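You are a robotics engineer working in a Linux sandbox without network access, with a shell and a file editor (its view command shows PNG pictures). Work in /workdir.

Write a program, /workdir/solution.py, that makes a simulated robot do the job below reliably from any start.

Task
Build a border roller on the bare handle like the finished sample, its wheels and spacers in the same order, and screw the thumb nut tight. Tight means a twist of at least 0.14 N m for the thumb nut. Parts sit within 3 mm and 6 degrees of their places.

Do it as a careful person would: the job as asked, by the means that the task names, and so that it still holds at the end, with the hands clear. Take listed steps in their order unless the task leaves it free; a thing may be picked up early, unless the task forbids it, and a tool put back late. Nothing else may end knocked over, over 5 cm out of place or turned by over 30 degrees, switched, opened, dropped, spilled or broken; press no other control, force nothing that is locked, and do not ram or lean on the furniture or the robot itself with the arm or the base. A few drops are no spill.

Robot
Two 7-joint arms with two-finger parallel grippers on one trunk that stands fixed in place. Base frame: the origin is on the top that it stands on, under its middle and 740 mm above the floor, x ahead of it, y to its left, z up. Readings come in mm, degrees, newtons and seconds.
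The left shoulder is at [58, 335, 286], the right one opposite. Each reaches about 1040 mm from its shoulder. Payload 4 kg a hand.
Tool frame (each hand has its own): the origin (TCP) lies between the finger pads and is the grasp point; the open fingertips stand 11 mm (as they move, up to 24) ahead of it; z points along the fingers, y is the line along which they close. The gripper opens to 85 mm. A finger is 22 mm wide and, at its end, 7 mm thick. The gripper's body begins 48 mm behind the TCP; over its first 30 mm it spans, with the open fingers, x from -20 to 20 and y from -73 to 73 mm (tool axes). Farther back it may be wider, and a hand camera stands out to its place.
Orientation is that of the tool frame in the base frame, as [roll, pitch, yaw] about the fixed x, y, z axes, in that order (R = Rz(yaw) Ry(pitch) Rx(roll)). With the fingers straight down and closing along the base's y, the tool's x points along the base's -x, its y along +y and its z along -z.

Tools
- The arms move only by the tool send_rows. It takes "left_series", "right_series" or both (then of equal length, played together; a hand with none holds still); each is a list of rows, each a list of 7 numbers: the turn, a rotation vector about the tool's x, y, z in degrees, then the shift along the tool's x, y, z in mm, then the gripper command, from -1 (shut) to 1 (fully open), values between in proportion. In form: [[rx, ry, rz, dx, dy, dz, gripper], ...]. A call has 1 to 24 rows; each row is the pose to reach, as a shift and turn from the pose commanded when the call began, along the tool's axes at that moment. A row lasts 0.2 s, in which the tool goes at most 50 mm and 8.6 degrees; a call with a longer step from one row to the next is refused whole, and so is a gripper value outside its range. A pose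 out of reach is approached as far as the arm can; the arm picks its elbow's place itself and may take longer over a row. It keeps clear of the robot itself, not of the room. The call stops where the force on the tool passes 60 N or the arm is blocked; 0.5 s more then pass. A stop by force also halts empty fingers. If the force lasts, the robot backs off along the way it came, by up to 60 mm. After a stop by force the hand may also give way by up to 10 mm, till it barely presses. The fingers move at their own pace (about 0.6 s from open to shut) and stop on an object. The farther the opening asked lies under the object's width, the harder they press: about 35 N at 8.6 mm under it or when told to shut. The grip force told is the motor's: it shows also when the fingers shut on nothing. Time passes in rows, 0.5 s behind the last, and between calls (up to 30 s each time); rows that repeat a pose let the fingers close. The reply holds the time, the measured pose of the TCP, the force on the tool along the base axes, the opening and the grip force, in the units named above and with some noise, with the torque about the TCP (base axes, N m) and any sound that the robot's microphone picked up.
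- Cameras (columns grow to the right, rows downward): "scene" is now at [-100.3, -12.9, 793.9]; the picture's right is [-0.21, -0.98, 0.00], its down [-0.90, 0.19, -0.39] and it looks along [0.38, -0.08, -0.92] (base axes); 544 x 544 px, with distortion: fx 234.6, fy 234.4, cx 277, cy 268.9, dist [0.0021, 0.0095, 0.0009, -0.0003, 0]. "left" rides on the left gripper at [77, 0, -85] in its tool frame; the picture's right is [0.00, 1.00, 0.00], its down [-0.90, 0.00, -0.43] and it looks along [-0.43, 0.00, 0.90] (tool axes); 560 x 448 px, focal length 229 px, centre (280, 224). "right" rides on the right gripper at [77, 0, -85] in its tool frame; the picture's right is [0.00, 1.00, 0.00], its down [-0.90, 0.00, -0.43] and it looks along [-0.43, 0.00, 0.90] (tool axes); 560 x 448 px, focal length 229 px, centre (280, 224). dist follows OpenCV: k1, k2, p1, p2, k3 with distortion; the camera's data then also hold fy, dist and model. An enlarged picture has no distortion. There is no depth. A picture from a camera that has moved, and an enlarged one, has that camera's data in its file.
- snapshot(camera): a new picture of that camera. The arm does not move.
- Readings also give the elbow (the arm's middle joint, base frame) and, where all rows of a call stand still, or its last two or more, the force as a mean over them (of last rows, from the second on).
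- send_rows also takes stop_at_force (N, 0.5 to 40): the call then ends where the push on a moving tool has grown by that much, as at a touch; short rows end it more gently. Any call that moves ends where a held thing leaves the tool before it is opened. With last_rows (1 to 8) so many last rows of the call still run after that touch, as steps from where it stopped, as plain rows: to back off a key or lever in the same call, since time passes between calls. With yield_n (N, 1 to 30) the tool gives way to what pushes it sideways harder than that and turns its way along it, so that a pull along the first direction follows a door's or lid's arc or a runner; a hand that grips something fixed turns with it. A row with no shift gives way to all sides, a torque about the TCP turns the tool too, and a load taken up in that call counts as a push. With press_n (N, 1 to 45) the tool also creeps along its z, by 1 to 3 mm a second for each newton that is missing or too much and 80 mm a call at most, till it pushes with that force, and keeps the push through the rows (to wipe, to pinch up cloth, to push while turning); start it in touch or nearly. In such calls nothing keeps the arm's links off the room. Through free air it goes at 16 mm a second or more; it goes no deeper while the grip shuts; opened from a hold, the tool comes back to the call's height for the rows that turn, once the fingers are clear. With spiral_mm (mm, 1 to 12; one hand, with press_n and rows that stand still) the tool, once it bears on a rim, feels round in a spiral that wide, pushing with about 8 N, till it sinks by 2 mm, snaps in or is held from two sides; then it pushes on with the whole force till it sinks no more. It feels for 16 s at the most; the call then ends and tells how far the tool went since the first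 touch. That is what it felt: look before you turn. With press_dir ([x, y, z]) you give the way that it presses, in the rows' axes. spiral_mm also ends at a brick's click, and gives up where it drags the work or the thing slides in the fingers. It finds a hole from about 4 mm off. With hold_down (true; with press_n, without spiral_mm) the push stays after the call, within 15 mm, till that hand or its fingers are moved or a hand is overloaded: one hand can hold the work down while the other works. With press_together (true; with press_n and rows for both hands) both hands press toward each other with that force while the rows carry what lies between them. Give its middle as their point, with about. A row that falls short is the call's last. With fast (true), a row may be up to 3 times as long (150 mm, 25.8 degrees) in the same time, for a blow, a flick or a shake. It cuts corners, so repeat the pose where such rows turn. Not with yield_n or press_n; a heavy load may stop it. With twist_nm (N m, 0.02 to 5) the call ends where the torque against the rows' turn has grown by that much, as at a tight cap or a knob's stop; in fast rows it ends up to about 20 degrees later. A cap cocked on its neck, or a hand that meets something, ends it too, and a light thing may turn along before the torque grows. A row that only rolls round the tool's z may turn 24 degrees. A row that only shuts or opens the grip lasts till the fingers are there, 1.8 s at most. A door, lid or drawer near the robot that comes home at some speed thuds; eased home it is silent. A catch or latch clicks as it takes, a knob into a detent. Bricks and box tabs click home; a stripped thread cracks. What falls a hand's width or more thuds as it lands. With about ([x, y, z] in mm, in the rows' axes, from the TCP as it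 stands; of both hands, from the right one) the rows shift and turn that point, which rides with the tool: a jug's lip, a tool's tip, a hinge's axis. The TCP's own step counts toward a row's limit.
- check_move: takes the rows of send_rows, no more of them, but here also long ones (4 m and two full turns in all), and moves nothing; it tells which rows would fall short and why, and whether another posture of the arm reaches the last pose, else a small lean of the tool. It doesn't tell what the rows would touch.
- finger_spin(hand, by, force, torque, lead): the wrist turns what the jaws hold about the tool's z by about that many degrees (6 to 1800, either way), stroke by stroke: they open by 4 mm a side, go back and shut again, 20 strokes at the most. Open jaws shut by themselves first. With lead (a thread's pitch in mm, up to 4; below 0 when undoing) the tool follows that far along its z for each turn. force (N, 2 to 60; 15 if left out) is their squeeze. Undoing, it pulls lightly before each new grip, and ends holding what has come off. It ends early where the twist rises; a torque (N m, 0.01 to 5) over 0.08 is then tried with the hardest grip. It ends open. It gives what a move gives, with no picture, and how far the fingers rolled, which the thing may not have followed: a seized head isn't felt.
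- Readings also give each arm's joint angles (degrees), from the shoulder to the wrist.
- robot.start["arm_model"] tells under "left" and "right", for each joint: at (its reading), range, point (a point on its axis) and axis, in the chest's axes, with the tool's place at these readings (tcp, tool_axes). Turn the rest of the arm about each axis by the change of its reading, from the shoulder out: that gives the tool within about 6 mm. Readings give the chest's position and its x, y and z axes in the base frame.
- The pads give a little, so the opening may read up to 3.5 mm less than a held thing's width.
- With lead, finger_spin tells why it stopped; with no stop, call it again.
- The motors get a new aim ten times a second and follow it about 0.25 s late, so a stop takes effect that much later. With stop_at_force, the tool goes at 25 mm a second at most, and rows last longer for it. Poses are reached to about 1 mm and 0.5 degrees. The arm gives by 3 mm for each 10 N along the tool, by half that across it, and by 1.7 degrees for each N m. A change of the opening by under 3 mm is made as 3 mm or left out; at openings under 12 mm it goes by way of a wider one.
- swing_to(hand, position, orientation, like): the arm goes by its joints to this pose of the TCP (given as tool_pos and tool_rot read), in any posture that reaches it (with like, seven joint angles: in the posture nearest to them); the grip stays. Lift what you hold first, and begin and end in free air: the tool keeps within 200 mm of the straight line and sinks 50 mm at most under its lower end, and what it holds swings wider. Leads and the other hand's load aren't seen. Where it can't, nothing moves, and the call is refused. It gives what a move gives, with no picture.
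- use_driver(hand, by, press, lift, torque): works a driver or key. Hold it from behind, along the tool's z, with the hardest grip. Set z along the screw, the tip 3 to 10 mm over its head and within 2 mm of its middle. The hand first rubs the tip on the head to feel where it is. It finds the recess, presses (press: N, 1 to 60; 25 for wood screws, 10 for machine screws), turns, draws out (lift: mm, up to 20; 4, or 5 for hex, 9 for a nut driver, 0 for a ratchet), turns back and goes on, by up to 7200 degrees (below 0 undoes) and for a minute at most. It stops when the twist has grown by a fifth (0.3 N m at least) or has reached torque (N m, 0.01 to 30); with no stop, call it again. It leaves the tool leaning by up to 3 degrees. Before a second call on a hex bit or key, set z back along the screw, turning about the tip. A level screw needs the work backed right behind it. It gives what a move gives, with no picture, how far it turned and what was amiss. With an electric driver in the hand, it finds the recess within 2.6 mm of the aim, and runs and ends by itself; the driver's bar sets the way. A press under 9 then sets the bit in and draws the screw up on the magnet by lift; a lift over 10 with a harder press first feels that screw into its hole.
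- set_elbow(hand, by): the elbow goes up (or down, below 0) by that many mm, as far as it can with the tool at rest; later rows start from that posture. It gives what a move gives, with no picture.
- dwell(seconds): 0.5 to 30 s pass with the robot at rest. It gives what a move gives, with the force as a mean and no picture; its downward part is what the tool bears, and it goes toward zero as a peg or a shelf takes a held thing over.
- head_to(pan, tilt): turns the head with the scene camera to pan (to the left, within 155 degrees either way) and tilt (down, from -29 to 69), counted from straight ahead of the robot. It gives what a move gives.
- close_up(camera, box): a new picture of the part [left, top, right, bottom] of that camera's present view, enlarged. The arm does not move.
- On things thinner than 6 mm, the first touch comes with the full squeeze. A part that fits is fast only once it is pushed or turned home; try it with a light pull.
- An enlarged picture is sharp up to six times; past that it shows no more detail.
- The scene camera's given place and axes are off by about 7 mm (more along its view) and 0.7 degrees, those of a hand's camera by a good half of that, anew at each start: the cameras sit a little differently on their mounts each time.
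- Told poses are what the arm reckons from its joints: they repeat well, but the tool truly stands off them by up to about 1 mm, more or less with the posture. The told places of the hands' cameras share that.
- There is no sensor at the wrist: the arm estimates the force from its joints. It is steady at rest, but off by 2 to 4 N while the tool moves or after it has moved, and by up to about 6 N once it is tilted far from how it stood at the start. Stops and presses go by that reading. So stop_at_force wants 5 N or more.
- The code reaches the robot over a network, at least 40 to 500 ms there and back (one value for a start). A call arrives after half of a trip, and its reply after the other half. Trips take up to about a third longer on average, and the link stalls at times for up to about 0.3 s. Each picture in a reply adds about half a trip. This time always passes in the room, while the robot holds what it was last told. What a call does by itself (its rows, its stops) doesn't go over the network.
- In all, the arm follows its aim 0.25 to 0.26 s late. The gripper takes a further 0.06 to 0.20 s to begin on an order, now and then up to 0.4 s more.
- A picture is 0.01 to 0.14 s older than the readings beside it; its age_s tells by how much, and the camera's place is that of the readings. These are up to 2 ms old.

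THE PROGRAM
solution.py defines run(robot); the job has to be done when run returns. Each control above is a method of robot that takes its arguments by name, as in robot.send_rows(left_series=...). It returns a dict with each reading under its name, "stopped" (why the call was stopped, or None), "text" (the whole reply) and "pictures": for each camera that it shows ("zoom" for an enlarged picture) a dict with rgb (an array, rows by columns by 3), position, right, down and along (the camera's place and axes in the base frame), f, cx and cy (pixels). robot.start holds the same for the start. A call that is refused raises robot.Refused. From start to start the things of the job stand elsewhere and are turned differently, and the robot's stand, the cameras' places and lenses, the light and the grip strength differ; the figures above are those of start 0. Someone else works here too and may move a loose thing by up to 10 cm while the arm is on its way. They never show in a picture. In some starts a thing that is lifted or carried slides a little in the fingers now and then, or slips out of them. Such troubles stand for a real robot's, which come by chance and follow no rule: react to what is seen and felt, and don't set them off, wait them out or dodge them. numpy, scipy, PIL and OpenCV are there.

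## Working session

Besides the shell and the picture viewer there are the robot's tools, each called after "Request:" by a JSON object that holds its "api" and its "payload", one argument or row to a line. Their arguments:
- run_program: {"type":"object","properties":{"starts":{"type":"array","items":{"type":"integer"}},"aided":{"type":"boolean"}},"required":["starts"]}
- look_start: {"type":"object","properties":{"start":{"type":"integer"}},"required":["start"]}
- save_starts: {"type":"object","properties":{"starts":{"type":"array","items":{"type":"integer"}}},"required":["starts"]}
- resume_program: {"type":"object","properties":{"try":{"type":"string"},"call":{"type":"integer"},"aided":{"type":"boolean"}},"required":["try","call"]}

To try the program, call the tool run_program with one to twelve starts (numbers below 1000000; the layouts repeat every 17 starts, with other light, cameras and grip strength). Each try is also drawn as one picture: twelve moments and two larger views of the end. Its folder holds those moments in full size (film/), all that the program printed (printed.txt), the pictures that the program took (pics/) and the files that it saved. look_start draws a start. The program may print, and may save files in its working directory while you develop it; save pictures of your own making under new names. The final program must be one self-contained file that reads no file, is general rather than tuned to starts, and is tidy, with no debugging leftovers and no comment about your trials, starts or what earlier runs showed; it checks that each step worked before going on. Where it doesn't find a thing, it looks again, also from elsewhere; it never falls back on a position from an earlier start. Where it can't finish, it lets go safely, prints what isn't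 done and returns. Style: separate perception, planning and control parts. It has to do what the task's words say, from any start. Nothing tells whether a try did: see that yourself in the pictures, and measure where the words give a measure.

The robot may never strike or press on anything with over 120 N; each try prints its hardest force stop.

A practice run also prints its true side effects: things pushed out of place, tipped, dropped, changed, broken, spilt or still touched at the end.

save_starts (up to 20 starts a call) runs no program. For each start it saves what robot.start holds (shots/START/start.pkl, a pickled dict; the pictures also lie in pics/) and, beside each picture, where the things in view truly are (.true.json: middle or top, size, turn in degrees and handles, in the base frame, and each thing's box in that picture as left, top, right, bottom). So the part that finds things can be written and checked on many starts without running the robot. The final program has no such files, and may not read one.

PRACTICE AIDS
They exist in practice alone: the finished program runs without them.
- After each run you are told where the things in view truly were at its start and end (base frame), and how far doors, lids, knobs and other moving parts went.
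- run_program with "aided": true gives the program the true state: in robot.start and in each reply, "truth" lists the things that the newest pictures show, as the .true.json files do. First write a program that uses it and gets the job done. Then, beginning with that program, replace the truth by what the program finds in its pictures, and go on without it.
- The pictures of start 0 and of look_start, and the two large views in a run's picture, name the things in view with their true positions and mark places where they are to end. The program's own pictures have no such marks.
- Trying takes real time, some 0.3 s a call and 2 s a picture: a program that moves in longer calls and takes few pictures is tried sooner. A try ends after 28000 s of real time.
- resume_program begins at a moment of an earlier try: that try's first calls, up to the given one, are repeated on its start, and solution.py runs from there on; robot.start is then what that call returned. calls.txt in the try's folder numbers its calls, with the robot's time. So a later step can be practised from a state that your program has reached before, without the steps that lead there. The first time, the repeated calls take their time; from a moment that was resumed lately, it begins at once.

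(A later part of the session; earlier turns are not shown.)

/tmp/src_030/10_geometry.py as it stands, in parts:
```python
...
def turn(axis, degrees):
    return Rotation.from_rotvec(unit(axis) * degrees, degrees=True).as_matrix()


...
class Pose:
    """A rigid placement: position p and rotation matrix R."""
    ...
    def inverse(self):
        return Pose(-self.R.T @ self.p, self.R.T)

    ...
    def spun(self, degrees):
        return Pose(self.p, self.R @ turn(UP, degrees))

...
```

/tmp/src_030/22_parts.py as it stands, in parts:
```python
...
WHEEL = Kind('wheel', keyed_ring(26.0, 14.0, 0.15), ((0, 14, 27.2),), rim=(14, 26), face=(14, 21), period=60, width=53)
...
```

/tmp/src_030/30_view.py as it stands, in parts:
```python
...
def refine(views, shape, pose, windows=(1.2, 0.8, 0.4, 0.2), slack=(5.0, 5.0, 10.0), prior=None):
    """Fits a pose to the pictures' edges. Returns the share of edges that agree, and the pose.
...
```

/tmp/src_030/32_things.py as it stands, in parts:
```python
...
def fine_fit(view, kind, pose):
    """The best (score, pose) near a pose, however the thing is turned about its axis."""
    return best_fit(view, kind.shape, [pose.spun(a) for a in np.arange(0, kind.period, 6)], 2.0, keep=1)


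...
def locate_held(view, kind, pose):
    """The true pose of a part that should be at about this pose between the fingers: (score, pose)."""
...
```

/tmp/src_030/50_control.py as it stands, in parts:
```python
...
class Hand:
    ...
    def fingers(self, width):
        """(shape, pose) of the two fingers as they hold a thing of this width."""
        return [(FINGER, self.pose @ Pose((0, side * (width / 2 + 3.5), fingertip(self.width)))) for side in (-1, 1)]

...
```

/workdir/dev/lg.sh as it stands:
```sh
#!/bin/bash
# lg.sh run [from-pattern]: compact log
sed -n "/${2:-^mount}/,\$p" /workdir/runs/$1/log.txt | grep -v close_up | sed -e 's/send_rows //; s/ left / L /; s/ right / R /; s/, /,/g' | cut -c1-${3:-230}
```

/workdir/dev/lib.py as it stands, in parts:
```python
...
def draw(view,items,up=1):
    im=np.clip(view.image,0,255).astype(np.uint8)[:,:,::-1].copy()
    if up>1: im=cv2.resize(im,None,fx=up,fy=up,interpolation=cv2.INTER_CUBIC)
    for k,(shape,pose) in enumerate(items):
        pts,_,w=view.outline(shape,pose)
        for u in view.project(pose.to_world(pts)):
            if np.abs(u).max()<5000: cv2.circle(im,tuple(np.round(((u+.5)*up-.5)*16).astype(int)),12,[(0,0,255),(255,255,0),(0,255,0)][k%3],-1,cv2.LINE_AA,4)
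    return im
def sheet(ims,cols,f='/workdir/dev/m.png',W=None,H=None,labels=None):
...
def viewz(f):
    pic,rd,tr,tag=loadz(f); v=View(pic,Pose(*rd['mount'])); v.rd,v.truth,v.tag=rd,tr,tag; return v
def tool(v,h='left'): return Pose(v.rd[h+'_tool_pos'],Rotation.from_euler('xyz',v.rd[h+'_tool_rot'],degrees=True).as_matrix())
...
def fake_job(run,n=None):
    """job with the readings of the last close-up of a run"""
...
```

Request:
{"api": "run_program", "payload": {
  "starts": [117,126,127,128,129,130,131,132,133,134,135,136]
}}

```text
start 117: the program ran to its end; ended at 781 s after 277 calls; force stops 0; side effects: none; picture: runs/030_start117/film.png
truly, at the start (base frame, mm): roller handle middle [354.0, 27.0, 54.0], turned 114.0 degrees; roller core middle [233.0, 17.0, 40.0], turned 45.0 degrees; pink pattern wheel middle [502.0, 117.0, 15.0], turned 45.0 degrees; black spacer middle [158.0, -10.0, 13.0], turned -20.0 degrees; green pattern wheel middle [98.0, -122.0, 15.0], turned -61.0 degrees; black spacer middle [584.0, 218.0, 13.0], turned -140.0 degrees; yellow pattern wheel middle [297.0, -67.0, 15.0], turned 45.0 degrees; end collar middle [167.0, -190.0, 13.0], turned -55.0 degrees; thumb nut middle [438.0, 96.0, 15.0], turned -169.0 degrees; sample roller middle [485.0, 270.0, 56.0], turned 45.0 degrees; green t-shirt middle [416.0, 422.0, 23.0], its own corners (two of the hem, then the upper outer ends) [[493.0, 373.0, 2.0], [485.0, 464.0, 15.0], [439.0, 523.0, 11.0], [369.0, 325.0, 1.0]], the middle of its top edge [364.0, 521.0, 14.0], 24% lying open; roller parts board middle [371.0, 71.0, 4.0], turned 45.0 degrees; lantern post middle [613.0, 542.0, 65.0], turned 45.0 degrees; lantern post middle [574.0, 581.0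, 65.0], turned 45.0 degrees; lantern post middle [653.0, 582.0, 65.0], turned 45.0 degrees; lantern post middle [614.0, 621.0, 65.0], turned 45.0 degrees
truly, at the end (base frame, mm): roller handle middle [339.0, 65.0, 54.0], turned -75.0 degrees; pink pattern wheel middle [323.0, 127.0, 27.0], turned 67.0 degrees; green pattern wheel middle [323.0, 126.0, 50.0], turned -53.0 degrees; black spacer middle [323.0, 126.0, 38.0], turned -113.0 degrees; yellow pattern wheel middle [323.0, 127.0, 73.0], turned 67.0 degrees; end collar middle [323.0, 127.0, 85.0], turned -24.0 degrees; thumb nut middle [323.0, 127.0, 98.0], turned -162.0 degrees; green t-shirt middle [416.0, 422.0, 23.0], its own corners (two of the hem, then the upper outer ends) [[493.0, 373.0, 2.0], [485.0, 464.0, 15.0], [439.0, 523.0, 11.0], [369.0, 325.0, 1.0]], the middle of its top edge [364.0, 521.0, 14.0], 24% lying open; sample roller middle [485.0, 270.0, 56.0], turned 45.0 degrees; lantern post middle [574.0, 581.0, 65.0], turned 45.0 degrees; lantern post middle [613.0, 542.0, 65.0], turned 45.0 degrees; purple lantern panel middle [558.0, 637.0, 57.0], turned 45.0 degrees; green lantern panel middle [534.0, 661.0, 57.0], turned 45.0 degrees; purple lantern panel middle [510.0, 685.0, 57.0], turned 45.0 degrees; lantern post middle [614.0, 621.0, 65.0], turned 45.0 degrees; lantern post middle [653.0, 582.0, 65.0], turned 45.0 degrees
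Trying again: the wheel is not where it was.
Trying again: the end collar slipped out of the fingers.
The roller is built like the sample, and its thumb nut is tight.

start 126: the program ran to its end; ended at 547 s after 232 calls; force stops 0; side effects: none; picture: runs/030_start126/film.png
truly, at the start (base frame, mm): roller handle middle [303.0, 58.0, 54.0], turned 139.0 degrees; roller core middle [423.0, -4.0, 40.0], turned 171.0 degrees; pink pattern wheel middle [502.0, 113.0, 15.0], turned 45.0 degrees; black spacer middle [145.0, -6.0, 11.0], turned -132.0 degrees; green pattern wheel middle [189.0, -226.0, 14.0], turned -179.0 degrees; black spacer middle [603.0, 148.0, 12.0], turned 180.0 degrees; yellow pattern wheel middle [237.0, 12.0, 15.0], turned -2.0 degrees; end collar middle [201.0, -92.0, 13.0], turned -76.0 degrees; thumb nut middle [407.0, 81.0, 15.0], turned 150.0 degrees; sample roller middle [486.0, 267.0, 56.0], turned 45.0 degrees; roller parts board middle [371.0, 67.0, 4.0], turned 45.0 degrees; green t-shirt middle [416.0, 421.0, 23.0], its own corners (two of the hem, then the upper outer ends) [[493.0, 372.0, 2.0], [485.0, 464.0, 15.0], [439.0, 523.0, 11.0], [369.0, 325.0, 1.0]], the middle of its top edge [364.0, 520.0, 14.0], 24% lying open
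truly, at the end (base frame, mm): roller handle middle [321.0, -22.0, 54.0], turned -96.0 degrees; roller core middle [328.0, 41.0, 48.0], turned 150.0 degrees; pink pattern wheel middle [328.0, 41.0, 27.0], turned 31.0 degrees; green pattern wheel middle [328.0, 41.0, 50.0], turned -150.0 degrees; black spacer middle [328.0, 41.0, 61.0], turned 149.0 degrees; yellow pattern wheel middle [328.0, 41.0, 73.0], turned -30.0 degrees; end collar middle [328.0, 42.0, 85.0], turned -75.0 degrees; thumb nut middle [328.0, 41.0, 98.0], turned 152.0 degrees; green t-shirt middle [416.0, 421.0, 23.0], its own corners (two of the hem, then the upper outer ends) [[493.0, 372.0, 2.0], [485.0, 464.0, 15.0], [439.0, 523.0, 11.0], [369.0, 325.0, 1.0]], the middle of its top edge [364.0, 520.0, 14.0], 24% lying open; sample roller middle [486.0, 266.0, 56.0], turned 45.0 degrees; lantern post middle [574.0, 581.0, 65.0], turned 45.0 degrees; lantern post middle [613.0, 542.0, 65.0], turned 45.0 degrees; purple lantern panel middle [558.0, 637.0, 57.0], turned 45.0 degrees; green lantern panel middle [534.0, 661.0, 57.0], turned 45.0 degrees; purple lantern panel middle [510.0, 685.0, 57.0], turned 45.0 degrees; lantern post middle [614.0, 621.0, 65.0], turned 45.0 degrees
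The roller is built like the sample, and its thumb nut is tight.

start 127: the program ran to its end; ended at 669 s after 254 calls; force stops 0; side effects: none; picture: runs/030_start127/film.png
truly, at the start (base frame, mm): roller handle middle [217.0, 79.0, 53.0], turned 155.0 degrees; roller core middle [407.0, -7.0, 40.0], turned 87.0 degrees; pink pattern wheel middle [509.0, 120.0, 15.0], turned -70.0 degrees; black spacer middle [212.0, -43.0, 13.0], turned 22.0 degrees; green pattern wheel middle [122.0, -9.0, 12.0], turned -126.0 degrees; black spacer middle [609.0, 215.0, 13.0], turned 131.0 degrees; yellow pattern wheel middle [287.0, -125.0, 15.0], turned -35.0 degrees; end collar middle [131.0, -125.0, 13.0], turned -88.0 degrees; thumb nut middle [635.0, 164.0, 15.0], turned 115.0 degrees; sample roller middle [489.0, 253.0, 56.0], turned 43.0 degrees; roller parts board middle [367.0, 58.0, 4.0], turned 43.0 degrees; green t-shirt middle [416.0, 422.0, 23.0], its own corners (two of the hem, then the upper outer ends) [[493.0, 373.0, 2.0], [485.0, 464.0, 15.0], [439.0, 523.0, 11.0], [369.0, 325.0, 1.0]], the middle of its top edge [364.0, 521.0, 14.0], 24% lying open
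truly, at the end (base frame, mm): roller handle middle [308.0, 73.0, 54.0], turned -156.0 degrees; roller core middle [367.0, 99.0, 48.0], turned 89.0 degrees; pink pattern wheel middle [367.0, 99.0, 27.0], turned -90.0 degrees; black spacer middle [367.0, 99.0, 61.0], turned 29.0 degrees; green pattern wheel middle [367.0, 99.0, 50.0], turned -91.0 degrees; black spacer middle [367.0, 99.0, 38.0], turned 149.0 degrees; yellow pattern wheel middle [366.0, 99.0, 73.0], turned -31.0 degrees; end collar middle [367.0, 99.0, 85.0], turned -87.0 degrees; thumb nut middle [366.0, 99.0, 98.0], turned 126.0 degrees; green t-shirt middle [416.0, 422.0, 23.0], its own corners (two of the hem, then the upper outer ends) [[493.0, 373.0, 2.0], [485.0, 464.0, 15.0], [439.0, 523.0, 11.0], [369.0, 325.0, 1.0]], the middle of its top edge [364.0, 521.0, 14.0], 24% lying open; sample roller middle [489.0, 253.0, 56.0], turned 43.0 degrees; lantern post middle [574.0, 581.0, 65.0], turned 45.0 degrees; lantern post middle [613.0, 542.0, 65.0], turned 45.0 degrees; purple lantern panel middle [558.0, 637.0, 57.0], turned 45.0 degrees; green lantern panel middle [534.0, 661.0, 57.0], turned 45.0 degrees; purple lantern panel middle [510.0, 685.0, 57.0], turned 45.0 degrees
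Trying again: the thumb nut slipped out of the fingers.
The roller is built like the sample, and its thumb nut is tight.

start 128: the program ran to its end; ended at 744 s after 305 calls; force stops 0; side effects: none; picture: runs/030_start128/film.png
truly, at the start (base frame, mm): roller handle middle [213.0, 138.0, 51.0], turned -44.0 degrees; roller core middle [242.0, -3.0, 40.0], turned -140.0 degrees; pink pattern wheel middle [638.0, 200.0, 15.0], turned -155.0 degrees; black spacer middle [187.0, -172.0, 13.0], turned 172.0 degrees; green pattern wheel middle [67.0, -149.0, 7.0], turned -55.0 degrees; black spacer middle [478.0, 140.0, 13.0], turned 108.0 degrees; yellow pattern wheel middle [341.0, -18.0, 15.0], turned -15.0 degrees; end collar middle [267.0, -84.0, 13.0], turned 55.0 degrees; thumb nut middle [509.0, 46.0, 11.0], turned -73.0 degrees; sample roller middle [486.0, 267.0, 56.0], turned 45.0 degrees; lantern post middle [613.0, 542.0, 65.0], turned 45.0 degrees; green t-shirt middle [416.0, 422.0, 23.0], its own corners (two of the hem, then the upper outer ends) [[493.0, 373.0, 2.0], [485.0, 464.0, 15.0], [439.0, 523.0, 11.0], [369.0, 325.0, 1.0]], the middle of its top edge [364.0, 521.0, 14.0], 24% lying open; lantern post middle [574.0, 581.0, 65.0], turned 45.0 degrees; lantern post middle [653.0, 582.0, 65.0], turned 45.0 degrees; lantern post middle [614.0, 621.0, 65.0], turned 45.0 degrees; purple lantern panel middle [558.0, 637.0, 57.0], turned 45.0 degrees
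truly, at the end (base frame, mm): roller handle middle [331.0, 95.0, 54.0], turned -166.0 degrees; pink pattern wheel middle [394.0, 110.0, 27.0], turned -130.0 degrees; green pattern wheel middle [393.0, 110.0, 50.0], turned -70.0 degrees; black spacer middle [394.0, 110.0, 61.0], turned 111.0 degrees; yellow pattern wheel middle [394.0, 110.0, 73.0], turned -10.0 degrees; end collar middle [394.0, 110.0, 85.0], turned 55.0 degrees; thumb nut middle [394.0, 110.0, 98.0], turned -59.0 degrees; green t-shirt middle [416.0, 422.0, 23.0], its own corners (two of the hem, then the upper outer ends) [[493.0, 373.0, 2.0], [485.0, 464.0, 15.0], [439.0, 523.0, 11.0], [369.0, 325.0, 1.0]], the middle of its top edge [364.0, 521.0, 14.0], 24% lying open; sample roller middle [486.0, 267.0, 56.0], turned 45.0 degrees; lantern post middle [574.0, 581.0, 65.0], turned 45.0 degrees; lantern post middle [613.0, 542.0, 65.0], turned 45.0 degrees; purple lantern panel middle [558.0, 637.0, 57.0], turned 45.0 degrees; green lantern panel middle [534.0, 661.0, 57.0], turned 45.0 degrees; purple lantern panel middle [510.0, 685.0, 57.0], turned 45.0 degrees; lantern post middle [614.0, 621.0, 65.0], turned 45.0 degrees; lantern post middle [653.0, 582.0, 65.0], turned 45.0 degrees
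Trying again: the spacer is not where it was.
The roller is built like the sample, and its thumb nut is tight.

start 129: the program ran to its end; ended at 847 s after 299 calls; force stops 0; side effects: none; picture: runs/030_start129/film.png
truly, at the start (base frame, mm): roller handle middle [222.0, 106.0, 52.0], turned -24.0 degrees; roller core middle [117.0, 21.0, 32.0], turned -88.0 degrees; pink pattern wheel middle [467.0, 78.0, 15.0], turned 45.0 degrees; black spacer middle [145.0, -74.0, 13.0], turned 45.0 degrees; green pattern wheel middle [177.0, -146.0, 15.0], turned -62.0 degrees; black spacer middle [548.0, 129.0, 13.0], turned -117.0 degrees; yellow pattern wheel middle [363.0, -49.0, 15.0], turned 85.0 degrees; end collar middle [95.0, -207.0, 10.0], turned -110.0 degrees; thumb nut middle [375.0, 39.0, 15.0], turned 162.0 degrees; sample roller middle [450.0, 231.0, 56.0], turned 45.0 degrees; roller parts board middle [336.0, 32.0, 4.0], turned 45.0 degrees; green t-shirt middle [381.0, 386.0, 23.0], its own corners (two of the hem, then the upper outer ends) [[458.0, 337.0, 2.0], [450.0, 428.0, 15.0], [404.0, 487.0, 11.0], [334.0, 290.0, 1.0]], the middle of its top edge [329.0, 485.0, 14.0], 24% lying open; lantern post middle [578.0, 507.0, 65.0], turned 45.0 degrees
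truly, at the end (base frame, mm): roller handle middle [288.0, 33.0, 54.0], turned -96.0 degrees; pink pattern wheel middle [295.0, 97.0, 27.0], turned 26.0 degrees; green pattern wheel middle [295.0, 97.0, 50.0], turned -33.0 degrees; black spacer middle [295.0, 97.0, 61.0], turned -93.0 degrees; yellow pattern wheel middle [295.0, 97.0, 73.0], turned 87.0 degrees; end collar middle [295.0, 97.0, 85.0], turned -76.0 degrees; thumb nut middle [295.0, 97.0, 98.0], turned 156.0 degrees; green t-shirt middle [381.0, 386.0, 23.0], its own corners (two of the hem, then the upper outer ends) [[458.0, 337.0, 2.0], [450.0, 428.0, 15.0], [404.0, 487.0, 11.0], [334.0, 290.0, 1.0]], the middle of its top edge [329.0, 485.0, 14.0], 24% lying open; lantern post middle [539.0, 546.0, 65.0], turned 45.0 degrees; lantern post middle [578.0, 507.0, 65.0], turned 45.0 degrees; sample roller middle [450.0, 231.0, 56.0], turned 45.0 degrees; purple lantern panel middle [523.0, 602.0, 57.0], turned 45.0 degrees; green lantern panel middle [499.0, 626.0, 57.0], turned 45.0 degrees; lantern post middle [578.0, 585.0, 65.0], turned 45.0 degrees; purple lantern panel middle [475.0, 650.0, 57.0], turned 45.0 degrees; lantern post middle [617.0, 547.0, 65.0], turned 45.0 degrees
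Trying again: the end collar slipped out of the fingers.
Trying again: the thumb nut slipped out of the fingers.
The roller is built like the sample, and its thumb nut is tight.

start 130: the program ran to its end; ended at 594 s after 239 calls; force stops 0; side effects: none; picture: runs/030_start130/film.png
truly, at the start (base frame, mm): roller handle middle [273.0, 42.0, 54.0], turned -156.0 degrees; roller core middle [167.0, 69.0, 32.0], turned 114.0 degrees; pink pattern wheel middle [631.0, 242.0, 15.0], turned -13.0 degrees; black spacer middle [161.0, -81.0, 13.0], turned -166.0 degrees; green pattern wheel middle [204.0, -155.0, 15.0], turned -43.0 degrees; black spacer middle [486.0, 169.0, 13.0], turned 176.0 degrees; yellow pattern wheel middle [413.0, -28.0, 15.0], turned 96.0 degrees; end collar middle [78.0, -161.0, 5.0], turned 52.0 degrees; thumb nut middle [482.0, 76.0, 15.0], turned -30.0 degrees; sample roller middle [486.0, 267.0, 56.0], turned 45.0 degrees; roller parts board middle [371.0, 67.0, 4.0], turned 45.0 degrees; green t-shirt middle [416.0, 422.0, 23.0], its own corners (two of the hem, then the upper outer ends) [[493.0, 373.0, 2.0], [485.0, 464.0, 15.0], [439.0, 523.0, 11.0], [369.0, 325.0, 1.0]], the middle of its top edge [364.0, 521.0, 14.0], 24% lying open
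truly, at the end (base frame, mm): roller handle middle [272.0, 42.0, 54.0], turned -156.0 degrees; roller core middle [331.0, 68.0, 48.0], turned 110.0 degrees; pink pattern wheel middle [330.0, 68.0, 27.0], turned -10.0 degrees; green pattern wheel middle [331.0, 68.0, 50.0], turned -70.0 degrees; black spacer middle [330.0, 67.0, 38.0], turned 170.0 degrees; yellow pattern wheel middle [331.0, 68.0, 73.0], turned 111.0 degrees; end collar middle [331.0, 68.0, 85.0], turned 53.0 degrees; thumb nut middle [331.0, 68.0, 98.0], turned -24.0 degrees; green t-shirt middle [416.0, 422.0, 23.0], its own corners (two of the hem, then the upper outer ends) [[493.0, 373.0, 2.0], [485.0, 464.0, 15.0], [439.0, 523.0, 11.0], [369.0, 325.0, 1.0]], the middle of its top edge [364.0, 521.0, 14.0], 24% lying open; sample roller middle [486.0, 267.0, 56.0], turned 45.0 degrees; lantern post middle [574.0, 581.0, 65.0], turned 45.0 degrees; lantern post middle [613.0, 542.0, 65.0], turned 45.0 degrees; purple lantern panel middle [558.0, 637.0, 57.0], turned 45.0 degrees; green lantern panel middle [534.0, 661.0, 57.0], turned 45.0 degrees; purple lantern panel middle [510.0, 685.0, 57.0], turned 45.0 degrees; lantern post middle [614.0, 621.0, 65.0], turned 45.0 degrees
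Trying again: the fingers missed the spacer.
The roller is built like the sample, and its thumb nut is tight.

start 131: the program ran to its end; ended at 697 s after 278 calls; force stops 0; side effects: none; picture: runs/030_start131/film.png
truly, at the start (base frame, mm): roller handle middle [310.0, 48.0, 54.0], turned -130.0 degrees; roller core middle [404.0, -29.0, 40.0], turned 147.0 degrees; pink pattern wheel middle [599.0, 244.0, 15.0], turned 156.0 degrees; black spacer middle [107.0, -54.0, 13.0], turned 174.0 degrees; green pattern wheel middle [182.0, -175.0, 15.0], turned -180.0 degrees; black spacer middle [523.0, 144.0, 13.0], turned -178.0 degrees; yellow pattern wheel middle [337.0, -51.0, 15.0], turned -135.0 degrees; end collar middle [133.0, 17.0, 5.0], turned -107.0 degrees; thumb nut middle [511.0, 64.0, 15.0], turned -159.0 degrees; sample roller middle [486.0, 267.0, 56.0], turned 45.0 degrees; roller parts board middle [371.0, 67.0, 4.0], turned 45.0 degrees; green t-shirt middle [416.0, 422.0, 23.0], its own corners (two of the hem, then the upper outer ends) [[493.0, 373.0, 2.0], [485.0, 464.0, 15.0], [439.0, 523.0, 11.0], [369.0, 325.0, 1.0]], the middle of its top edge [364.0, 521.0, 14.0], 24% lying open
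truly, at the end (base frame, mm): roller handle middle [308.0, 50.0, 54.0], turned -132.0 degrees; roller core middle [350.0, 98.0, 48.0], turned 149.0 degrees; pink pattern wheel middle [350.0, 98.0, 27.0], turned 149.0 degrees; green pattern wheel middle [350.0, 98.0, 50.0], turned 150.0 degrees; black spacer middle [350.0, 98.0, 38.0], turned -151.0 degrees; yellow pattern wheel middle [350.0, 98.0, 73.0], turned -150.0 degrees; end collar middle [350.0, 98.0, 85.0], turned -107.0 degrees; thumb nut middle [351.0, 98.0, 98.0], turned -163.0 degrees; green t-shirt middle [416.0, 422.0, 23.0], its own corners (two of the hem, then the upper outer ends) [[493.0, 373.0, 2.0], [485.0, 464.0, 15.0], [439.0, 523.0, 11.0], [369.0, 325.0, 1.0]], the middle of its top edge [364.0, 521.0, 14.0], 24% lying open; sample roller middle [486.0, 266.0, 56.0], turned 45.0 degrees; lantern post middle [574.0, 581.0, 65.0], turned 45.0 degrees; lantern post middle [613.0, 542.0, 65.0], turned 45.0 degrees; purple lantern panel middle [558.0, 637.0, 57.0], turned 45.0 degrees; green lantern panel middle [534.0, 661.0, 57.0], turned 45.0 degrees; purple lantern panel middle [510.0, 685.0, 57.0], turned 45.0 degrees; lantern post middle [614.0, 621.0, 65.0], turned 45.0 degrees
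Trying again: the wheel is not where it was.
Trying again: the wheel does not slide on.
The roller is built like the sample, and its thumb nut is tight.

start 132: the program ran to its end; ended at 852 s after 291 calls; force stops 0; side effects: none; picture: runs/030_start132/film.png
truly, at the start (base frame, mm): roller handle middle [342.0, 123.0, 54.0], turned 45.0 degrees; roller core middle [157.0, 67.0, 13.0], turned 62.0 degrees; pink pattern wheel middle [552.0, 119.0, 15.0], turned -3.0 degrees; black spacer middle [187.0, -69.0, 13.0], turned 159.0 degrees; green pattern wheel middle [181.0, -222.0, 13.0], turned -73.0 degrees; black spacer middle [585.0, 255.0, 13.0], turned 148.0 degrees; yellow pattern wheel middle [308.0, -20.0, 15.0], turned -100.0 degrees; end collar middle [139.0, -141.0, 13.0], turned -94.0 degrees; thumb nut middle [465.0, 35.0, 15.0], turned -43.0 degrees; sample roller middle [486.0, 267.0, 56.0], turned 45.0 degrees; roller parts board middle [371.0, 67.0, 4.0], turned 45.0 degrees; green t-shirt middle [416.0, 422.0, 23.0], its own corners (two of the hem, then the upper outer ends) [[493.0, 373.0, 2.0], [485.0, 464.0, 15.0], [439.0, 523.0, 11.0], [369.0, 325.0, 1.0]], the middle of its top edge [364.0, 521.0, 14.0], 24% lying open; lantern post middle [613.0, 542.0, 65.0], turned 45.0 degrees; lantern post middle [574.0, 581.0, 65.0], turned 45.0 degrees
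truly, at the end (base frame, mm): roller handle middle [402.0, 36.0, 54.0], turned -101.0 degrees; pink pattern wheel middle [415.0, 98.0, 27.0], turned -30.0 degrees; green pattern wheel middle [415.0, 98.0, 50.0], turned -90.0 degrees; black spacer middle [415.0, 98.0, 38.0], turned 150.0 degrees; yellow pattern wheel middle [415.0, 99.0, 73.0], turned -90.0 degrees; end collar middle [415.0, 99.0, 85.0], turned -92.0 degrees; thumb nut middle [414.0, 99.0, 98.0], turned -23.0 degrees; green t-shirt middle [416.0, 422.0, 23.0], its own corners (two of the hem, then the upper outer ends) [[493.0, 373.0, 2.0], [485.0, 464.0, 15.0], [439.0, 523.0, 11.0], [369.0, 325.0, 1.0]], the middle of its top edge [364.0, 521.0, 14.0], 24% lying open; sample roller middle [486.0, 267.0, 56.0], turned 45.0 degrees; lantern post middle [574.0, 581.0, 65.0], turned 45.0 degrees; lantern post middle [613.0, 542.0, 65.0], turned 45.0 degrees; purple lantern panel middle [558.0, 637.0, 57.0], turned 45.0 degrees; green lantern panel middle [534.0, 661.0, 57.0], turned 45.0 degrees; purple lantern panel middle [510.0, 685.0, 57.0], turned 45.0 degrees; lantern post middle [614.0, 621.0, 65.0], turned 45.0 degrees; lantern post middle [653.0, 582.0, 65.0], turned 45.0 degrees
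Trying again: the right hand cannot reach [375. -49.  70.].
The roller is built like the sample, and its thumb nut is tight.

start 133: the program ran to its end; ended at 637 s after 248 calls; force stops 0; side effects: none; picture: runs/030_start133/film.png
truly, at the start (base frame, mm): roller handle middle [231.0, 115.0, 52.0], turned 126.0 degrees; roller core middle [177.0, 52.0, 36.0], turned -10.0 degrees; pink pattern wheel middle [502.0, 113.0, 15.0], turned 45.0 degrees; black spacer middle [275.0, -81.0, 13.0], turned 112.0 degrees; green pattern wheel middle [148.0, -215.0, 7.0], turned -140.0 degrees; black spacer middle [594.0, 194.0, 13.0], turned 105.0 degrees; yellow pattern wheel middle [344.0, 0.0, 15.0], turned -125.0 degrees; end collar middle [109.0, 5.0, 5.0], turned -166.0 degrees; thumb nut middle [484.0, 34.0, 15.0], turned -11.0 degrees; sample roller middle [486.0, 267.0, 56.0], turned 45.0 degrees; green t-shirt middle [416.0, 422.0, 23.0], its own corners (two of the hem, then the upper outer ends) [[493.0, 373.0, 2.0], [485.0, 464.0, 15.0], [439.0, 523.0, 11.0], [369.0, 325.0, 1.0]], the middle of its top edge [364.0, 521.0, 14.0], 24% lying open; lantern post middle [613.0, 542.0, 65.0], turned 45.0 degrees; lantern post middle [574.0, 581.0, 65.0], turned 45.0 degrees; lantern post middle [653.0, 582.0, 65.0], turned 45.0 degrees; roller parts board middle [371.0, 67.0, 4.0], turned 45.0 degrees; lantern post middle [614.0, 621.0, 65.0], turned 45.0 degrees
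truly, at the end (base frame, mm): roller handle middle [331.0, 97.0, 54.0], turned -165.0 degrees; pink pattern wheel middle [392.0, 114.0, 27.0], turned 50.0 degrees; green pattern wheel middle [392.0, 113.0, 50.0], turned -130.0 degrees; black spacer middle [392.0, 113.0, 38.0], turned 110.0 degrees; yellow pattern wheel middle [393.0, 113.0, 73.0], turned -130.0 degrees; end collar middle [392.0, 113.0, 85.0], turned -165.0 degrees; thumb nut middle [393.0, 114.0, 98.0], turned -1.0 degrees; green t-shirt middle [416.0, 422.0, 23.0], its own corners (two of the hem, then the upper outer ends) [[493.0, 373.0, 2.0], [485.0, 464.0, 15.0], [439.0, 523.0, 11.0], [369.0, 325.0, 1.0]], the middle of its top edge [364.0, 521.0, 14.0], 24% lying open; sample roller middle [486.0, 267.0, 56.0], turned 45.0 degrees; lantern post middle [574.0, 581.0, 65.0], turned 45.0 degrees; lantern post middle [613.0, 542.0, 65.0], turned 45.0 degrees; purple lantern panel middle [558.0, 637.0, 57.0], turned 45.0 degrees; green lantern panel middle [534.0, 661.0, 57.0], turned 45.0 degrees; purple lantern panel middle [510.0, 685.0, 57.0], turned 45.0 degrees; lantern post middle [614.0, 621.0, 65.0], turned 45.0 degrees; lantern post middle [653.0, 582.0, 65.0], turned 45.0 degrees
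The roller is built like the sample, and its thumb nut is tight.

start 134: the program ran to its end; ended at 562 s after 240 calls; force stops 0; side effects: none; picture: runs/030_start134/film.png
truly, at the start (base frame, mm): roller handle middle [354.0, 27.0, 54.0], turned 114.0 degrees; roller core middle [233.0, 17.0, 40.0], turned 45.0 degrees; pink pattern wheel middle [502.0, 117.0, 15.0], turned 45.0 degrees; black spacer middle [158.0, -11.0, 13.0], turned -20.0 degrees; green pattern wheel middle [98.0, -122.0, 15.0], turned -61.0 degrees; black spacer middle [584.0, 218.0, 13.0], turned -140.0 degrees; yellow pattern wheel middle [297.0, -67.0, 15.0], turned 45.0 degrees; end collar middle [167.0, -190.0, 13.0], turned -55.0 degrees; thumb nut middle [438.0, 96.0, 15.0], turned -169.0 degrees; sample roller middle [485.0, 270.0, 56.0], turned 45.0 degrees; green t-shirt middle [416.0, 421.0, 23.0], its own corners (two of the hem, then the upper outer ends) [[493.0, 372.0, 2.0], [485.0, 464.0, 15.0], [439.0, 523.0, 11.0], [369.0, 325.0, 1.0]], the middle of its top edge [364.0, 520.0, 14.0], 24% lying open; roller parts board middle [371.0, 71.0, 4.0], turned 45.0 degrees; lantern post middle [613.0, 542.0, 65.0], turned 45.0 degrees; lantern post middle [574.0, 581.0, 65.0], turned 45.0 degrees; lantern post middle [653.0, 582.0, 65.0], turned 45.0 degrees; lantern post middle [614.0, 621.0, 65.0], turned 45.0 degrees
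truly, at the end (base frame, mm): roller handle middle [344.0, 74.0, 54.0], turned -75.0 degrees; pink pattern wheel middle [327.0, 135.0, 27.0], turned 69.0 degrees; green pattern wheel middle [327.0, 135.0, 50.0], turned -51.0 degrees; black spacer middle [327.0, 135.0, 38.0], turned -111.0 degrees; yellow pattern wheel middle [327.0, 136.0, 73.0], turned 68.0 degrees; end collar middle [327.0, 135.0, 85.0], turned -58.0 degrees; thumb nut middle [327.0, 136.0, 98.0], turned -161.0 degrees; green t-shirt middle [416.0, 421.0, 23.0], its own corners (two of the hem, then the upper outer ends) [[493.0, 372.0, 2.0], [485.0, 464.0, 15.0], [439.0, 523.0, 11.0], [369.0, 325.0, 1.0]], the middle of its top edge [364.0, 520.0, 14.0], 24% lying open; sample roller middle [485.0, 270.0, 56.0], turned 45.0 degrees; lantern post middle [574.0, 581.0, 65.0], turned 45.0 degrees; lantern post middle [613.0, 542.0, 65.0], turned 45.0 degrees; purple lantern panel middle [558.0, 637.0, 57.0], turned 45.0 degrees; green lantern panel middle [534.0, 661.0, 57.0], turned 45.0 degrees; purple lantern panel middle [510.0, 685.0, 57.0], turned 45.0 degrees; lantern post middle [614.0, 621.0, 65.0], turned 45.0 degrees; lantern post middle [653.0, 582.0, 65.0], turned 45.0 degrees
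The roller is built like the sample, and its thumb nut is tight.

start 135: the program ran to its end; ended at 590 s after 233 calls; force stops 0; side effects: none; picture: runs/030_start135/film.png
truly, at the start (base frame, mm): roller handle middle [395.0, 123.0, 54.0], turned -17.0 degrees; roller core middle [366.0, 8.0, 40.0], turned -159.0 degrees; pink pattern wheel middle [605.0, 231.0, 15.0], turned 133.0 degrees; black spacer middle [178.0, -68.0, 13.0], turned 31.0 degrees; green pattern wheel middle [269.0, -124.0, 15.0], turned 54.0 degrees; black spacer middle [530.0, 127.0, 13.0], turned -139.0 degrees; yellow pattern wheel middle [273.0, -13.0, 15.0], turned 5.0 degrees; end collar middle [175.0, 14.0, 13.0], turned -157.0 degrees; thumb nut middle [454.0, 16.0, 15.0], turned 132.0 degrees; sample roller middle [486.0, 267.0, 56.0], turned 45.0 degrees; green t-shirt middle [416.0, 422.0, 23.0], its own corners (two of the hem, then the upper outer ends) [[493.0, 373.0, 2.0], [485.0, 464.0, 15.0], [439.0, 523.0, 11.0], [369.0, 325.0, 1.0]], the middle of its top edge [364.0, 521.0, 14.0], 24% lying open; lantern post middle [613.0, 542.0, 65.0], turned 45.0 degrees; lantern post middle [574.0, 581.0, 65.0], turned 45.0 degrees; lantern post middle [653.0, 582.0, 65.0], turned 45.0 degrees; lantern post middle [614.0, 621.0, 65.0], turned 45.0 degrees; purple lantern panel middle [558.0, 637.0, 57.0], turned 45.0 degrees
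truly, at the end (base frame, mm): roller handle middle [330.0, 94.0, 54.0], turned -165.0 degrees; roller core middle [392.0, 110.0, 48.0], turned -148.0 degrees; pink pattern wheel middle [392.0, 110.0, 27.0], turned 153.0 degrees; green pattern wheel middle [392.0, 110.0, 50.0], turned 32.0 degrees; black spacer middle [392.0, 110.0, 38.0], turned -148.0 degrees; yellow pattern wheel middle [392.0, 110.0, 73.0], turned 34.0 degrees; end collar middle [392.0, 110.0, 85.0], turned -156.0 degrees; thumb nut middle [392.0, 110.0, 98.0], turned 138.0 degrees; green t-shirt middle [416.0, 422.0, 23.0], its own corners (two of the hem, then the upper outer ends) [[493.0, 373.0, 2.0], [485.0, 464.0, 15.0], [439.0, 523.0, 11.0], [369.0, 325.0, 1.0]], the middle of its top edge [364.0, 521.0, 14.0], 24% lying open; sample roller middle [486.0, 267.0, 56.0], turned 45.0 degrees; lantern post middle [574.0, 581.0, 65.0], turned 45.0 degrees; lantern post middle [613.0, 542.0, 65.0], turned 45.0 degrees; purple lantern panel middle [558.0, 637.0, 57.0], turned 45.0 degrees; green lantern panel middle [534.0, 661.0, 57.0], turned 45.0 degrees; purple lantern panel middle [510.0, 685.0, 57.0], turned 45.0 degrees; lantern post middle [614.0, 621.0, 65.0], turned 45.0 degrees
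The roller is built like the sample, and its thumb nut is tight.

start 136: the program ran to its end; ended at 722 s after 268 calls; force stops 0; side effects: none; picture: runs/030_start136/film.png
truly, at the start (base frame, mm): roller handle middle [342.0, 28.0, 54.0], turned 132.0 degrees; roller core middle [139.0, 41.0, 32.0], turned 42.0 degrees; pink pattern wheel middle [545.0, 87.0, 15.0], turned 25.0 degrees; black spacer middle [97.0, -10.0, 5.0], turned -102.0 degrees; green pattern wheel middle [169.0, -161.0, 15.0], turned 41.0 degrees; black spacer middle [525.0, 177.0, 13.0], turned -109.0 degrees; yellow pattern wheel middle [192.0, -39.0, 15.0], turned 131.0 degrees; end collar middle [141.0, -227.0, 13.0], turned 80.0 degrees; thumb nut middle [428.0, 99.0, 15.0], turned -18.0 degrees; sample roller middle [452.0, 230.0, 56.0], turned 46.0 degrees; green t-shirt middle [381.0, 386.0, 23.0], its own corners (two of the hem, then the upper outer ends) [[458.0, 337.0, 2.0], [450.0, 429.0, 15.0], [404.0, 488.0, 11.0], [334.0, 290.0, 1.0]], the middle of its top edge [328.0, 485.0, 14.0], 24% lying open; lantern post middle [578.0, 507.0, 65.0], turned 45.0 degrees; lantern post middle [539.0, 546.0, 65.0], turned 45.0 degrees; roller parts board middle [339.0, 30.0, 4.0], turned 46.0 degrees; lantern post middle [617.0, 547.0, 65.0], turned 45.0 degrees; lantern post middle [578.0, 586.0, 65.0], turned 45.0 degrees
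truly, at the end (base frame, mm): roller handle middle [331.0, -17.0, 54.0], turned -95.0 degrees; pink pattern wheel middle [336.0, 47.0, 27.0], turned 50.0 degrees; green pattern wheel middle [335.0, 47.0, 50.0], turned 50.0 degrees; black spacer middle [336.0, 47.0, 38.0], turned -132.0 degrees; yellow pattern wheel middle [336.0, 47.0, 73.0], turned 109.0 degrees; end collar middle [336.0, 47.0, 85.0], turned 60.0 degrees; thumb nut middle [336.0, 47.0, 98.0], turned -30.0 degrees; green t-shirt middle [381.0, 386.0, 23.0], its own corners (two of the hem, then the upper outer ends) [[458.0, 337.0, 2.0], [450.0, 429.0, 15.0], [404.0, 488.0, 11.0], [334.0, 290.0, 1.0]], the middle of its top edge [328.0, 485.0, 14.0], 24% lying open; lantern post middle [539.0, 546.0, 65.0], turned 45.0 degrees; lantern post middle [578.0, 507.0, 65.0], turned 45.0 degrees; sample roller middle [451.0, 230.0, 56.0], turned 46.0 degrees; purple lantern panel middle [523.0, 602.0, 57.0], turned 45.0 degrees; green lantern panel middle [499.0, 626.0, 57.0], turned 45.0 degrees; lantern post middle [578.0, 586.0, 65.0], turned 45.0 degrees; purple lantern panel middle [475.0, 650.0, 57.0], turned 45.0 degrees; lantern post middle [617.0, 547.0, 65.0], turned 45.0 degrees
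Trying again: the wheel is not where it was.
The roller is built like the sample, and its thumb nut is tight.
```

```bash
cd /workdir && for r in 030_start130 030_start131 030_start132; do echo == $r; dev/lg.sh $r '^board' 215 | grep -B14 -A3 -E "^TROUBLE the (fingers missed|wheel does|R hand cannot)" | head -40; done
```

```text
== 030_start130
seat wheel (0.84,array([ 0.01,-0.02,-0.36]),0.2)
# 72 131.9 L  [331.9,68.3,144.6] [-179.9,0.0,-99.4] F [2.4,0.2,-0.9] T [-0.16,0.57,0.24] w 85.3 0.1 q [12,29,-44,112,27,49,29] 
spindle [0.72,0.72,0.25] [331.89  68.05  92.91] 0.37 20.8
seat spacer None
option 0.2 [485.84 169.38  31.97] lean 0 yaw 103 open 52
# 75 137.2 L  [486.2,169.6,127.4] [180.0,0.2,-77.5] F [0.5,1.2,-0.9] T [-0.15,0.2,0.19] w 85.3 0.1 q [-2,37,-35,99,26,53,34] 
again spacer (0.77,array([486.71,169.93,  8.01]),0.0,86.1)
option 0.0 [486.71 169.93  31.98] lean 0 yaw 101 open 52
# 77 140.3 L  [486.5,169.3,72.0] [180.0,0.2,-79.1] F [0.6,-0.2,-1.0] T [0.09,0.32,0.2] w 51.8 0.0 q [-1,42,-33,102,31,45,31] 
again spacer (0.79,array([486.73,170.02,  8.01]),0.0,26.0)
# 79 141.7 L  [487.2,169.3,53.8] [180.0,0.1,-79.1] F [0.9,0.6,-1.0] T [-0.07,0.23,0.26] w 51.8 0.1 q [0,44,-31,103,32,43,30] 
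# 80 143.4 L {'stop_at_force': 7.0} [486.8,169.6,32.2] [-179.9,0.1,-79.1] F [2.6,0.0,-0.2] T [-0.02,0.44,0.35] w 51.8 0.0 q [1,46,-30,103,34,40,29] 
# 81 145.2 L  [486.9,169.6,32.2] [-179.9,0.1,-79.1] F [2.5,-0.1,-0.1] T [-0.02,0.41,0.37] w 0.0 27.5 q [1,46,-30,103,34,40,29] 
# 82 146.9 L  [486.9,169.6,32.2] [-179.9,0.1,-79.1] F [2.6,0.0,-0.3] T [-0.03,0.45,0.35] w 52.6 0.2 q [1,46,-30,103,34,40,29] 
TROUBLE the fingers missed the spacer
# 83 148.7 L  [486.9,170.0,137.4] [-179.9,0.1,-79.0] F [1.5,0.1,-1.2] T [0.06,0.44,0.12] w 52.6 0.1 q [-3,36,-36,98,26,54,36] 
# 84 151.4 L  [575.7,315.0,299.7] [-179.7,-0.1,-135.0] F [0.7,0.2,0.0] T [0.0,0.18,0.29] w 85.3 0.2 q [-26,39,-55,68,30,88,111] 
# 86 153.5 L  [466.4,204.3,300.0] [179.9,0.1,-135.0] F [0.4,-0.5,-0.5] T [0.1,0.15,0.21] w 85.3 0.0 q [-21,27,-59,86,23,80,96] 
== 030_start131
option 0.1 [349.98  96.96  90.74] lean 0 yaw 15 open 69
# 164 295.2 L  [395.5,109.8,139.7] [179.9,0.0,-164.5] F [0.7,0.0,0.5] T [-0.09,0.29,0.01] w 51.6 28.6 q [0,34,-49,108,32,53,100] 
spindle [0.72] [349.91  97.35  93.06] 0.34 0.4
held 0.6 [-1.16  0.07 25.63] [  0.16  -0.17 -57.3 ] was [ 0.32 -0.01 23.69] [  0.01   0.   -57.3 ]
# 167 297.7 L  [348.5,97.1,130.1] [-179.6,-0.1,-164.9] F [0.5,0.6,0.7] T [-0.2,0.2,0.05] w 51.6 28.9 q [3,32,-50,115,32,48,94] 
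# 168 300.8 L {'stop_at_force': 7.0} [348.7,96.8,104.2] [-179.7,0.1,-164.9] F [-0.8,0.6,0.6] T [-0.15,0.08,-0.02] w 51.6 29.4 q [6,34,-46,116,36,44,91] stopped in row 11 (left hand): the force on the tool changed by
short 11.51
# 169 302.1 L {'stop_at_force': 7.0} [348.4,96.7,103.8] [-179.8,-0.1,-165.3] F [-0.3,1.0,0.0] T [-0.26,0.12,-0.08] w 51.6 29.1 q [6,34,-47,116,36,44,91] stopped in row 3 (left hand): the force on the tool changed by
short 11.11
# 170 303.4 L {'stop_at_force': 7.0} [348.7,96.7,103.7] [-179.8,-0.1,-165.3] F [0.0,1.0,0.6] T [-0.33,0.08,-0.11] w 51.6 28.7 q [6,34,-47,116,36,44,91] stopped in row 3 (left hand): the force on the tool changed by 
short 11.01
# 171 304.3 L  [348.6,96.9,109.0] [-179.8,0.0,-165.3] F [0.5,0.6,-0.2] T [-0.34,0.17,-0.18] w 51.6 28.9 q [5,34,-47,116,35,45,92] 
# 172 321.8 L {'press_n': 8,'spiral_mm': 2,'press_dir': [-0.0012217301724650723,0.0034906488101065546,0.9999931613497518]} [350.4,98.2,100.3] [-179.9,-0.5,-166.2] F [0.2,0.1,1.0] T [-0.15,0.23,0.06] w 51.6 28.9 q [5
short 7.61
TROUBLE the wheel does not slide on
# 173 323.2 L  [350.3,98.0,142.7] [-179.9,-0.5,-165.1] F [1.0,0.2,0.4] T [-0.11,0.35,-0.12] w 51.6 28.9 q [2,31,-51,113,31,51,96] 
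option 3.7 [546.14 181.21  34.05] lean 0 yaw 14 open 69
# 175 332.1 L  [545.1,183.5,59.5] [-179.7,-0.1,-164.7] F [-0.6,0.2,0.5] T [-0.23,0.07,-0.06] w 51.6 28.8 q [-8,51,-42,92,40,53,116] 
== 030_start132
seat thumb nut None
option 0.6 [463.88  33.66  34.93] lean 0 yaw -28 open 47
# 226 486.2 L  [463.8,34.2,126.3] [-179.9,-0.3,152.2] F [-0.4,-0.4,-2.7] T [0.04,-0.03,0.06] w 85.1 0.0 q [27,38,-15,90,11,54,162] 
again thumb nut (0.88,array([463.94, 33.63,  8.01]),0.0,17.0)
option 0.4 [463.94  33.63  34.93] lean 0 yaw -28 open 47
# 228 489.7 L  [463.6,33.6,74.8] [179.8,-0.1,152.2] F [0.1,-0.2,-1.9] T [0.0,-0.06,0.18] w 47.2 0.0 q [28,42,-14,93,13,47,160] 
again thumb nut (0.92,array([463.76, 33.6 ,  8.69]),0.4,17.1)
# 230 491.9 L  [463.9,33.2,57.0] [179.6,0.1,152.4] F [0.6,-0.5,-1.4] T [0.07,0.1,0.18] w 47.2 0.0 q [28,44,-14,94,14,44,160] 
# 231 493.9 L {'stop_at_force': 7.0} [464.0,33.9,35.3] [179.6,0.1,152.3] F [1.7,-2.4,-0.1] T [0.32,0.24,0.19] w 47.2 0.1 q [28,46,-13,94,15,41,159] 
# 232 496.1 L  [463.9,33.5,35.3] [179.6,0.1,152.3] F [1.8,-2.7,0.1] T [0.32,0.3,0.13] w 28.8 35.9 q [28,46,-13,94,15,41,159] 
# 233 497.5 L  [463.1,33.9,66.6] [179.6,0.1,152.3] F [-0.1,-1.5,-2.8] T [0.3,-0.02,0.03] w 28.8 35.8 q [28,43,-13,93,13,45,160] 
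option 0.2 [413.73  97.81 137.52] lean 0 yaw -6 open 45
# 234 500.1 L  [414.1,97.7,142.2] [179.8,-0.1,174.3] F [0.2,-2.2,-1.4] T [0.46,-0.08,0.05] w 28.8 35.3 q [26,28,-11,105,7,49,146] 
option 6.6 [379.78 -29.67  35.06] lean 30 yaw 75 open 48
TROUBLE the R hand cannot reach [375. -49.  70.]
option 2.2 [296.17  -8.04  34.64] lean 0 yaw -15 open 45
# 236 522.3 L  [296.2,-7.8,59.6] [-180.0,0.1,165.2] F [0.6,-1.2,-1.4] T [0.26,0.09,0.02] w 28.8 36.0 q [46,36,-12,112,12,34,128] 
# 237 526.1 L {'stop_at_force': 7.0} [296.3,-7.8,35.2] [179.9,0.1,165.2] F [0.1,-0.8,4.0] T [0.43,0.04,0.17] w 28.8 36.0 q [47,38,-11,112,14,30,127] 
```

```bash
cd /workdir && cat > /tmp/h1.py <<'E'
exec(open('/workdir/dev/lib.py').read())
import re
run='030_start131'
v=viewz(f'runs/{run}/z0166.pkl'); T=tool(v)
j,_=fake_job(run); j.rig.readings=v.rd
v.blockers=j.hand.fingers(WHEEL.width)
ims=[]
best=[]
for sp in range(0,60,5):
    e=T@Pose([0.32,-0.01,23.69],turn((1,0,0),180)).spun(sp)
    best.append((fine_fit(v,WHEEL,e),sp))
(s,p),sp=max(best,key=lambda x:x[0][0]); print(s,(T.inverse()@p).p,sp)
e=T@Pose([0.32,-0.01,23.69],turn((1,0,0),180)).spun(sp)
s2,p2=locate_held(v,WHEEL,e); print(s2,(T.inverse()@p2).p)
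for z in (22,23,24,25,26):
  for x in (-1.5,0,1.5):
    s3,p3=refine([v],WHEEL.shape,T@Pose([x,0,z],(T.inverse()@p).R)); print(x,z,round(s3,2),(T.inverse()@p3).p)
sheet([draw(v,[]),draw(v,[(WHEEL.shape,p2)])],2)
E
python3 /tmp/h1.py; grep -h "^held" runs/030_*/log.txt runs/029_*/log.txt | awk '{print $2}' | sort | uniq -c | head -12
```

```text
0.5901633635956043 [-0.6   0.04 25.1 ] 50
0.5936426680638789 [-1.13  0.07 25.6 ]
-1.5 22 0.41 [-2.23 -0.02 25.46]
0 22 0.59 [-0.59  0.04 25.09]
1.5 22 0.59 [-0.32 -0.   24.82]
-1.5 23 0.58 [-0.8   0.06 25.28]
0 23 0.59 [-0.64  0.04 25.14]
1.5 23 0.58 [-0.47  0.02 24.97]
-1.5 24 0.59 [-0.82  0.06 25.31]
0 24 0.59 [-0.69  0.05 25.19]
1.5 24 0.59 [-0.56  0.04 25.06]
-1.5 25 0.59 [-0.84  0.06 25.33]
0 25 0.59 [-0.76  0.05 25.26]
1.5 25 0.59 [-0.48  0.03 25.  ]
-1.5 26 0.58 [-0.94  0.06 25.42]
0 26 0.59 [-0.82  0.06 25.32]
1.5 26 0.77 [ 0.59 -0.02 23.98]
      1 0.6
      1 0.61
      1 0.63
      1 0.64
      2 0.65
      2 0.66
      4 0.67
      4 0.68
      3 0.69
      2 0.7
      4 0.71
      6 0.72
```

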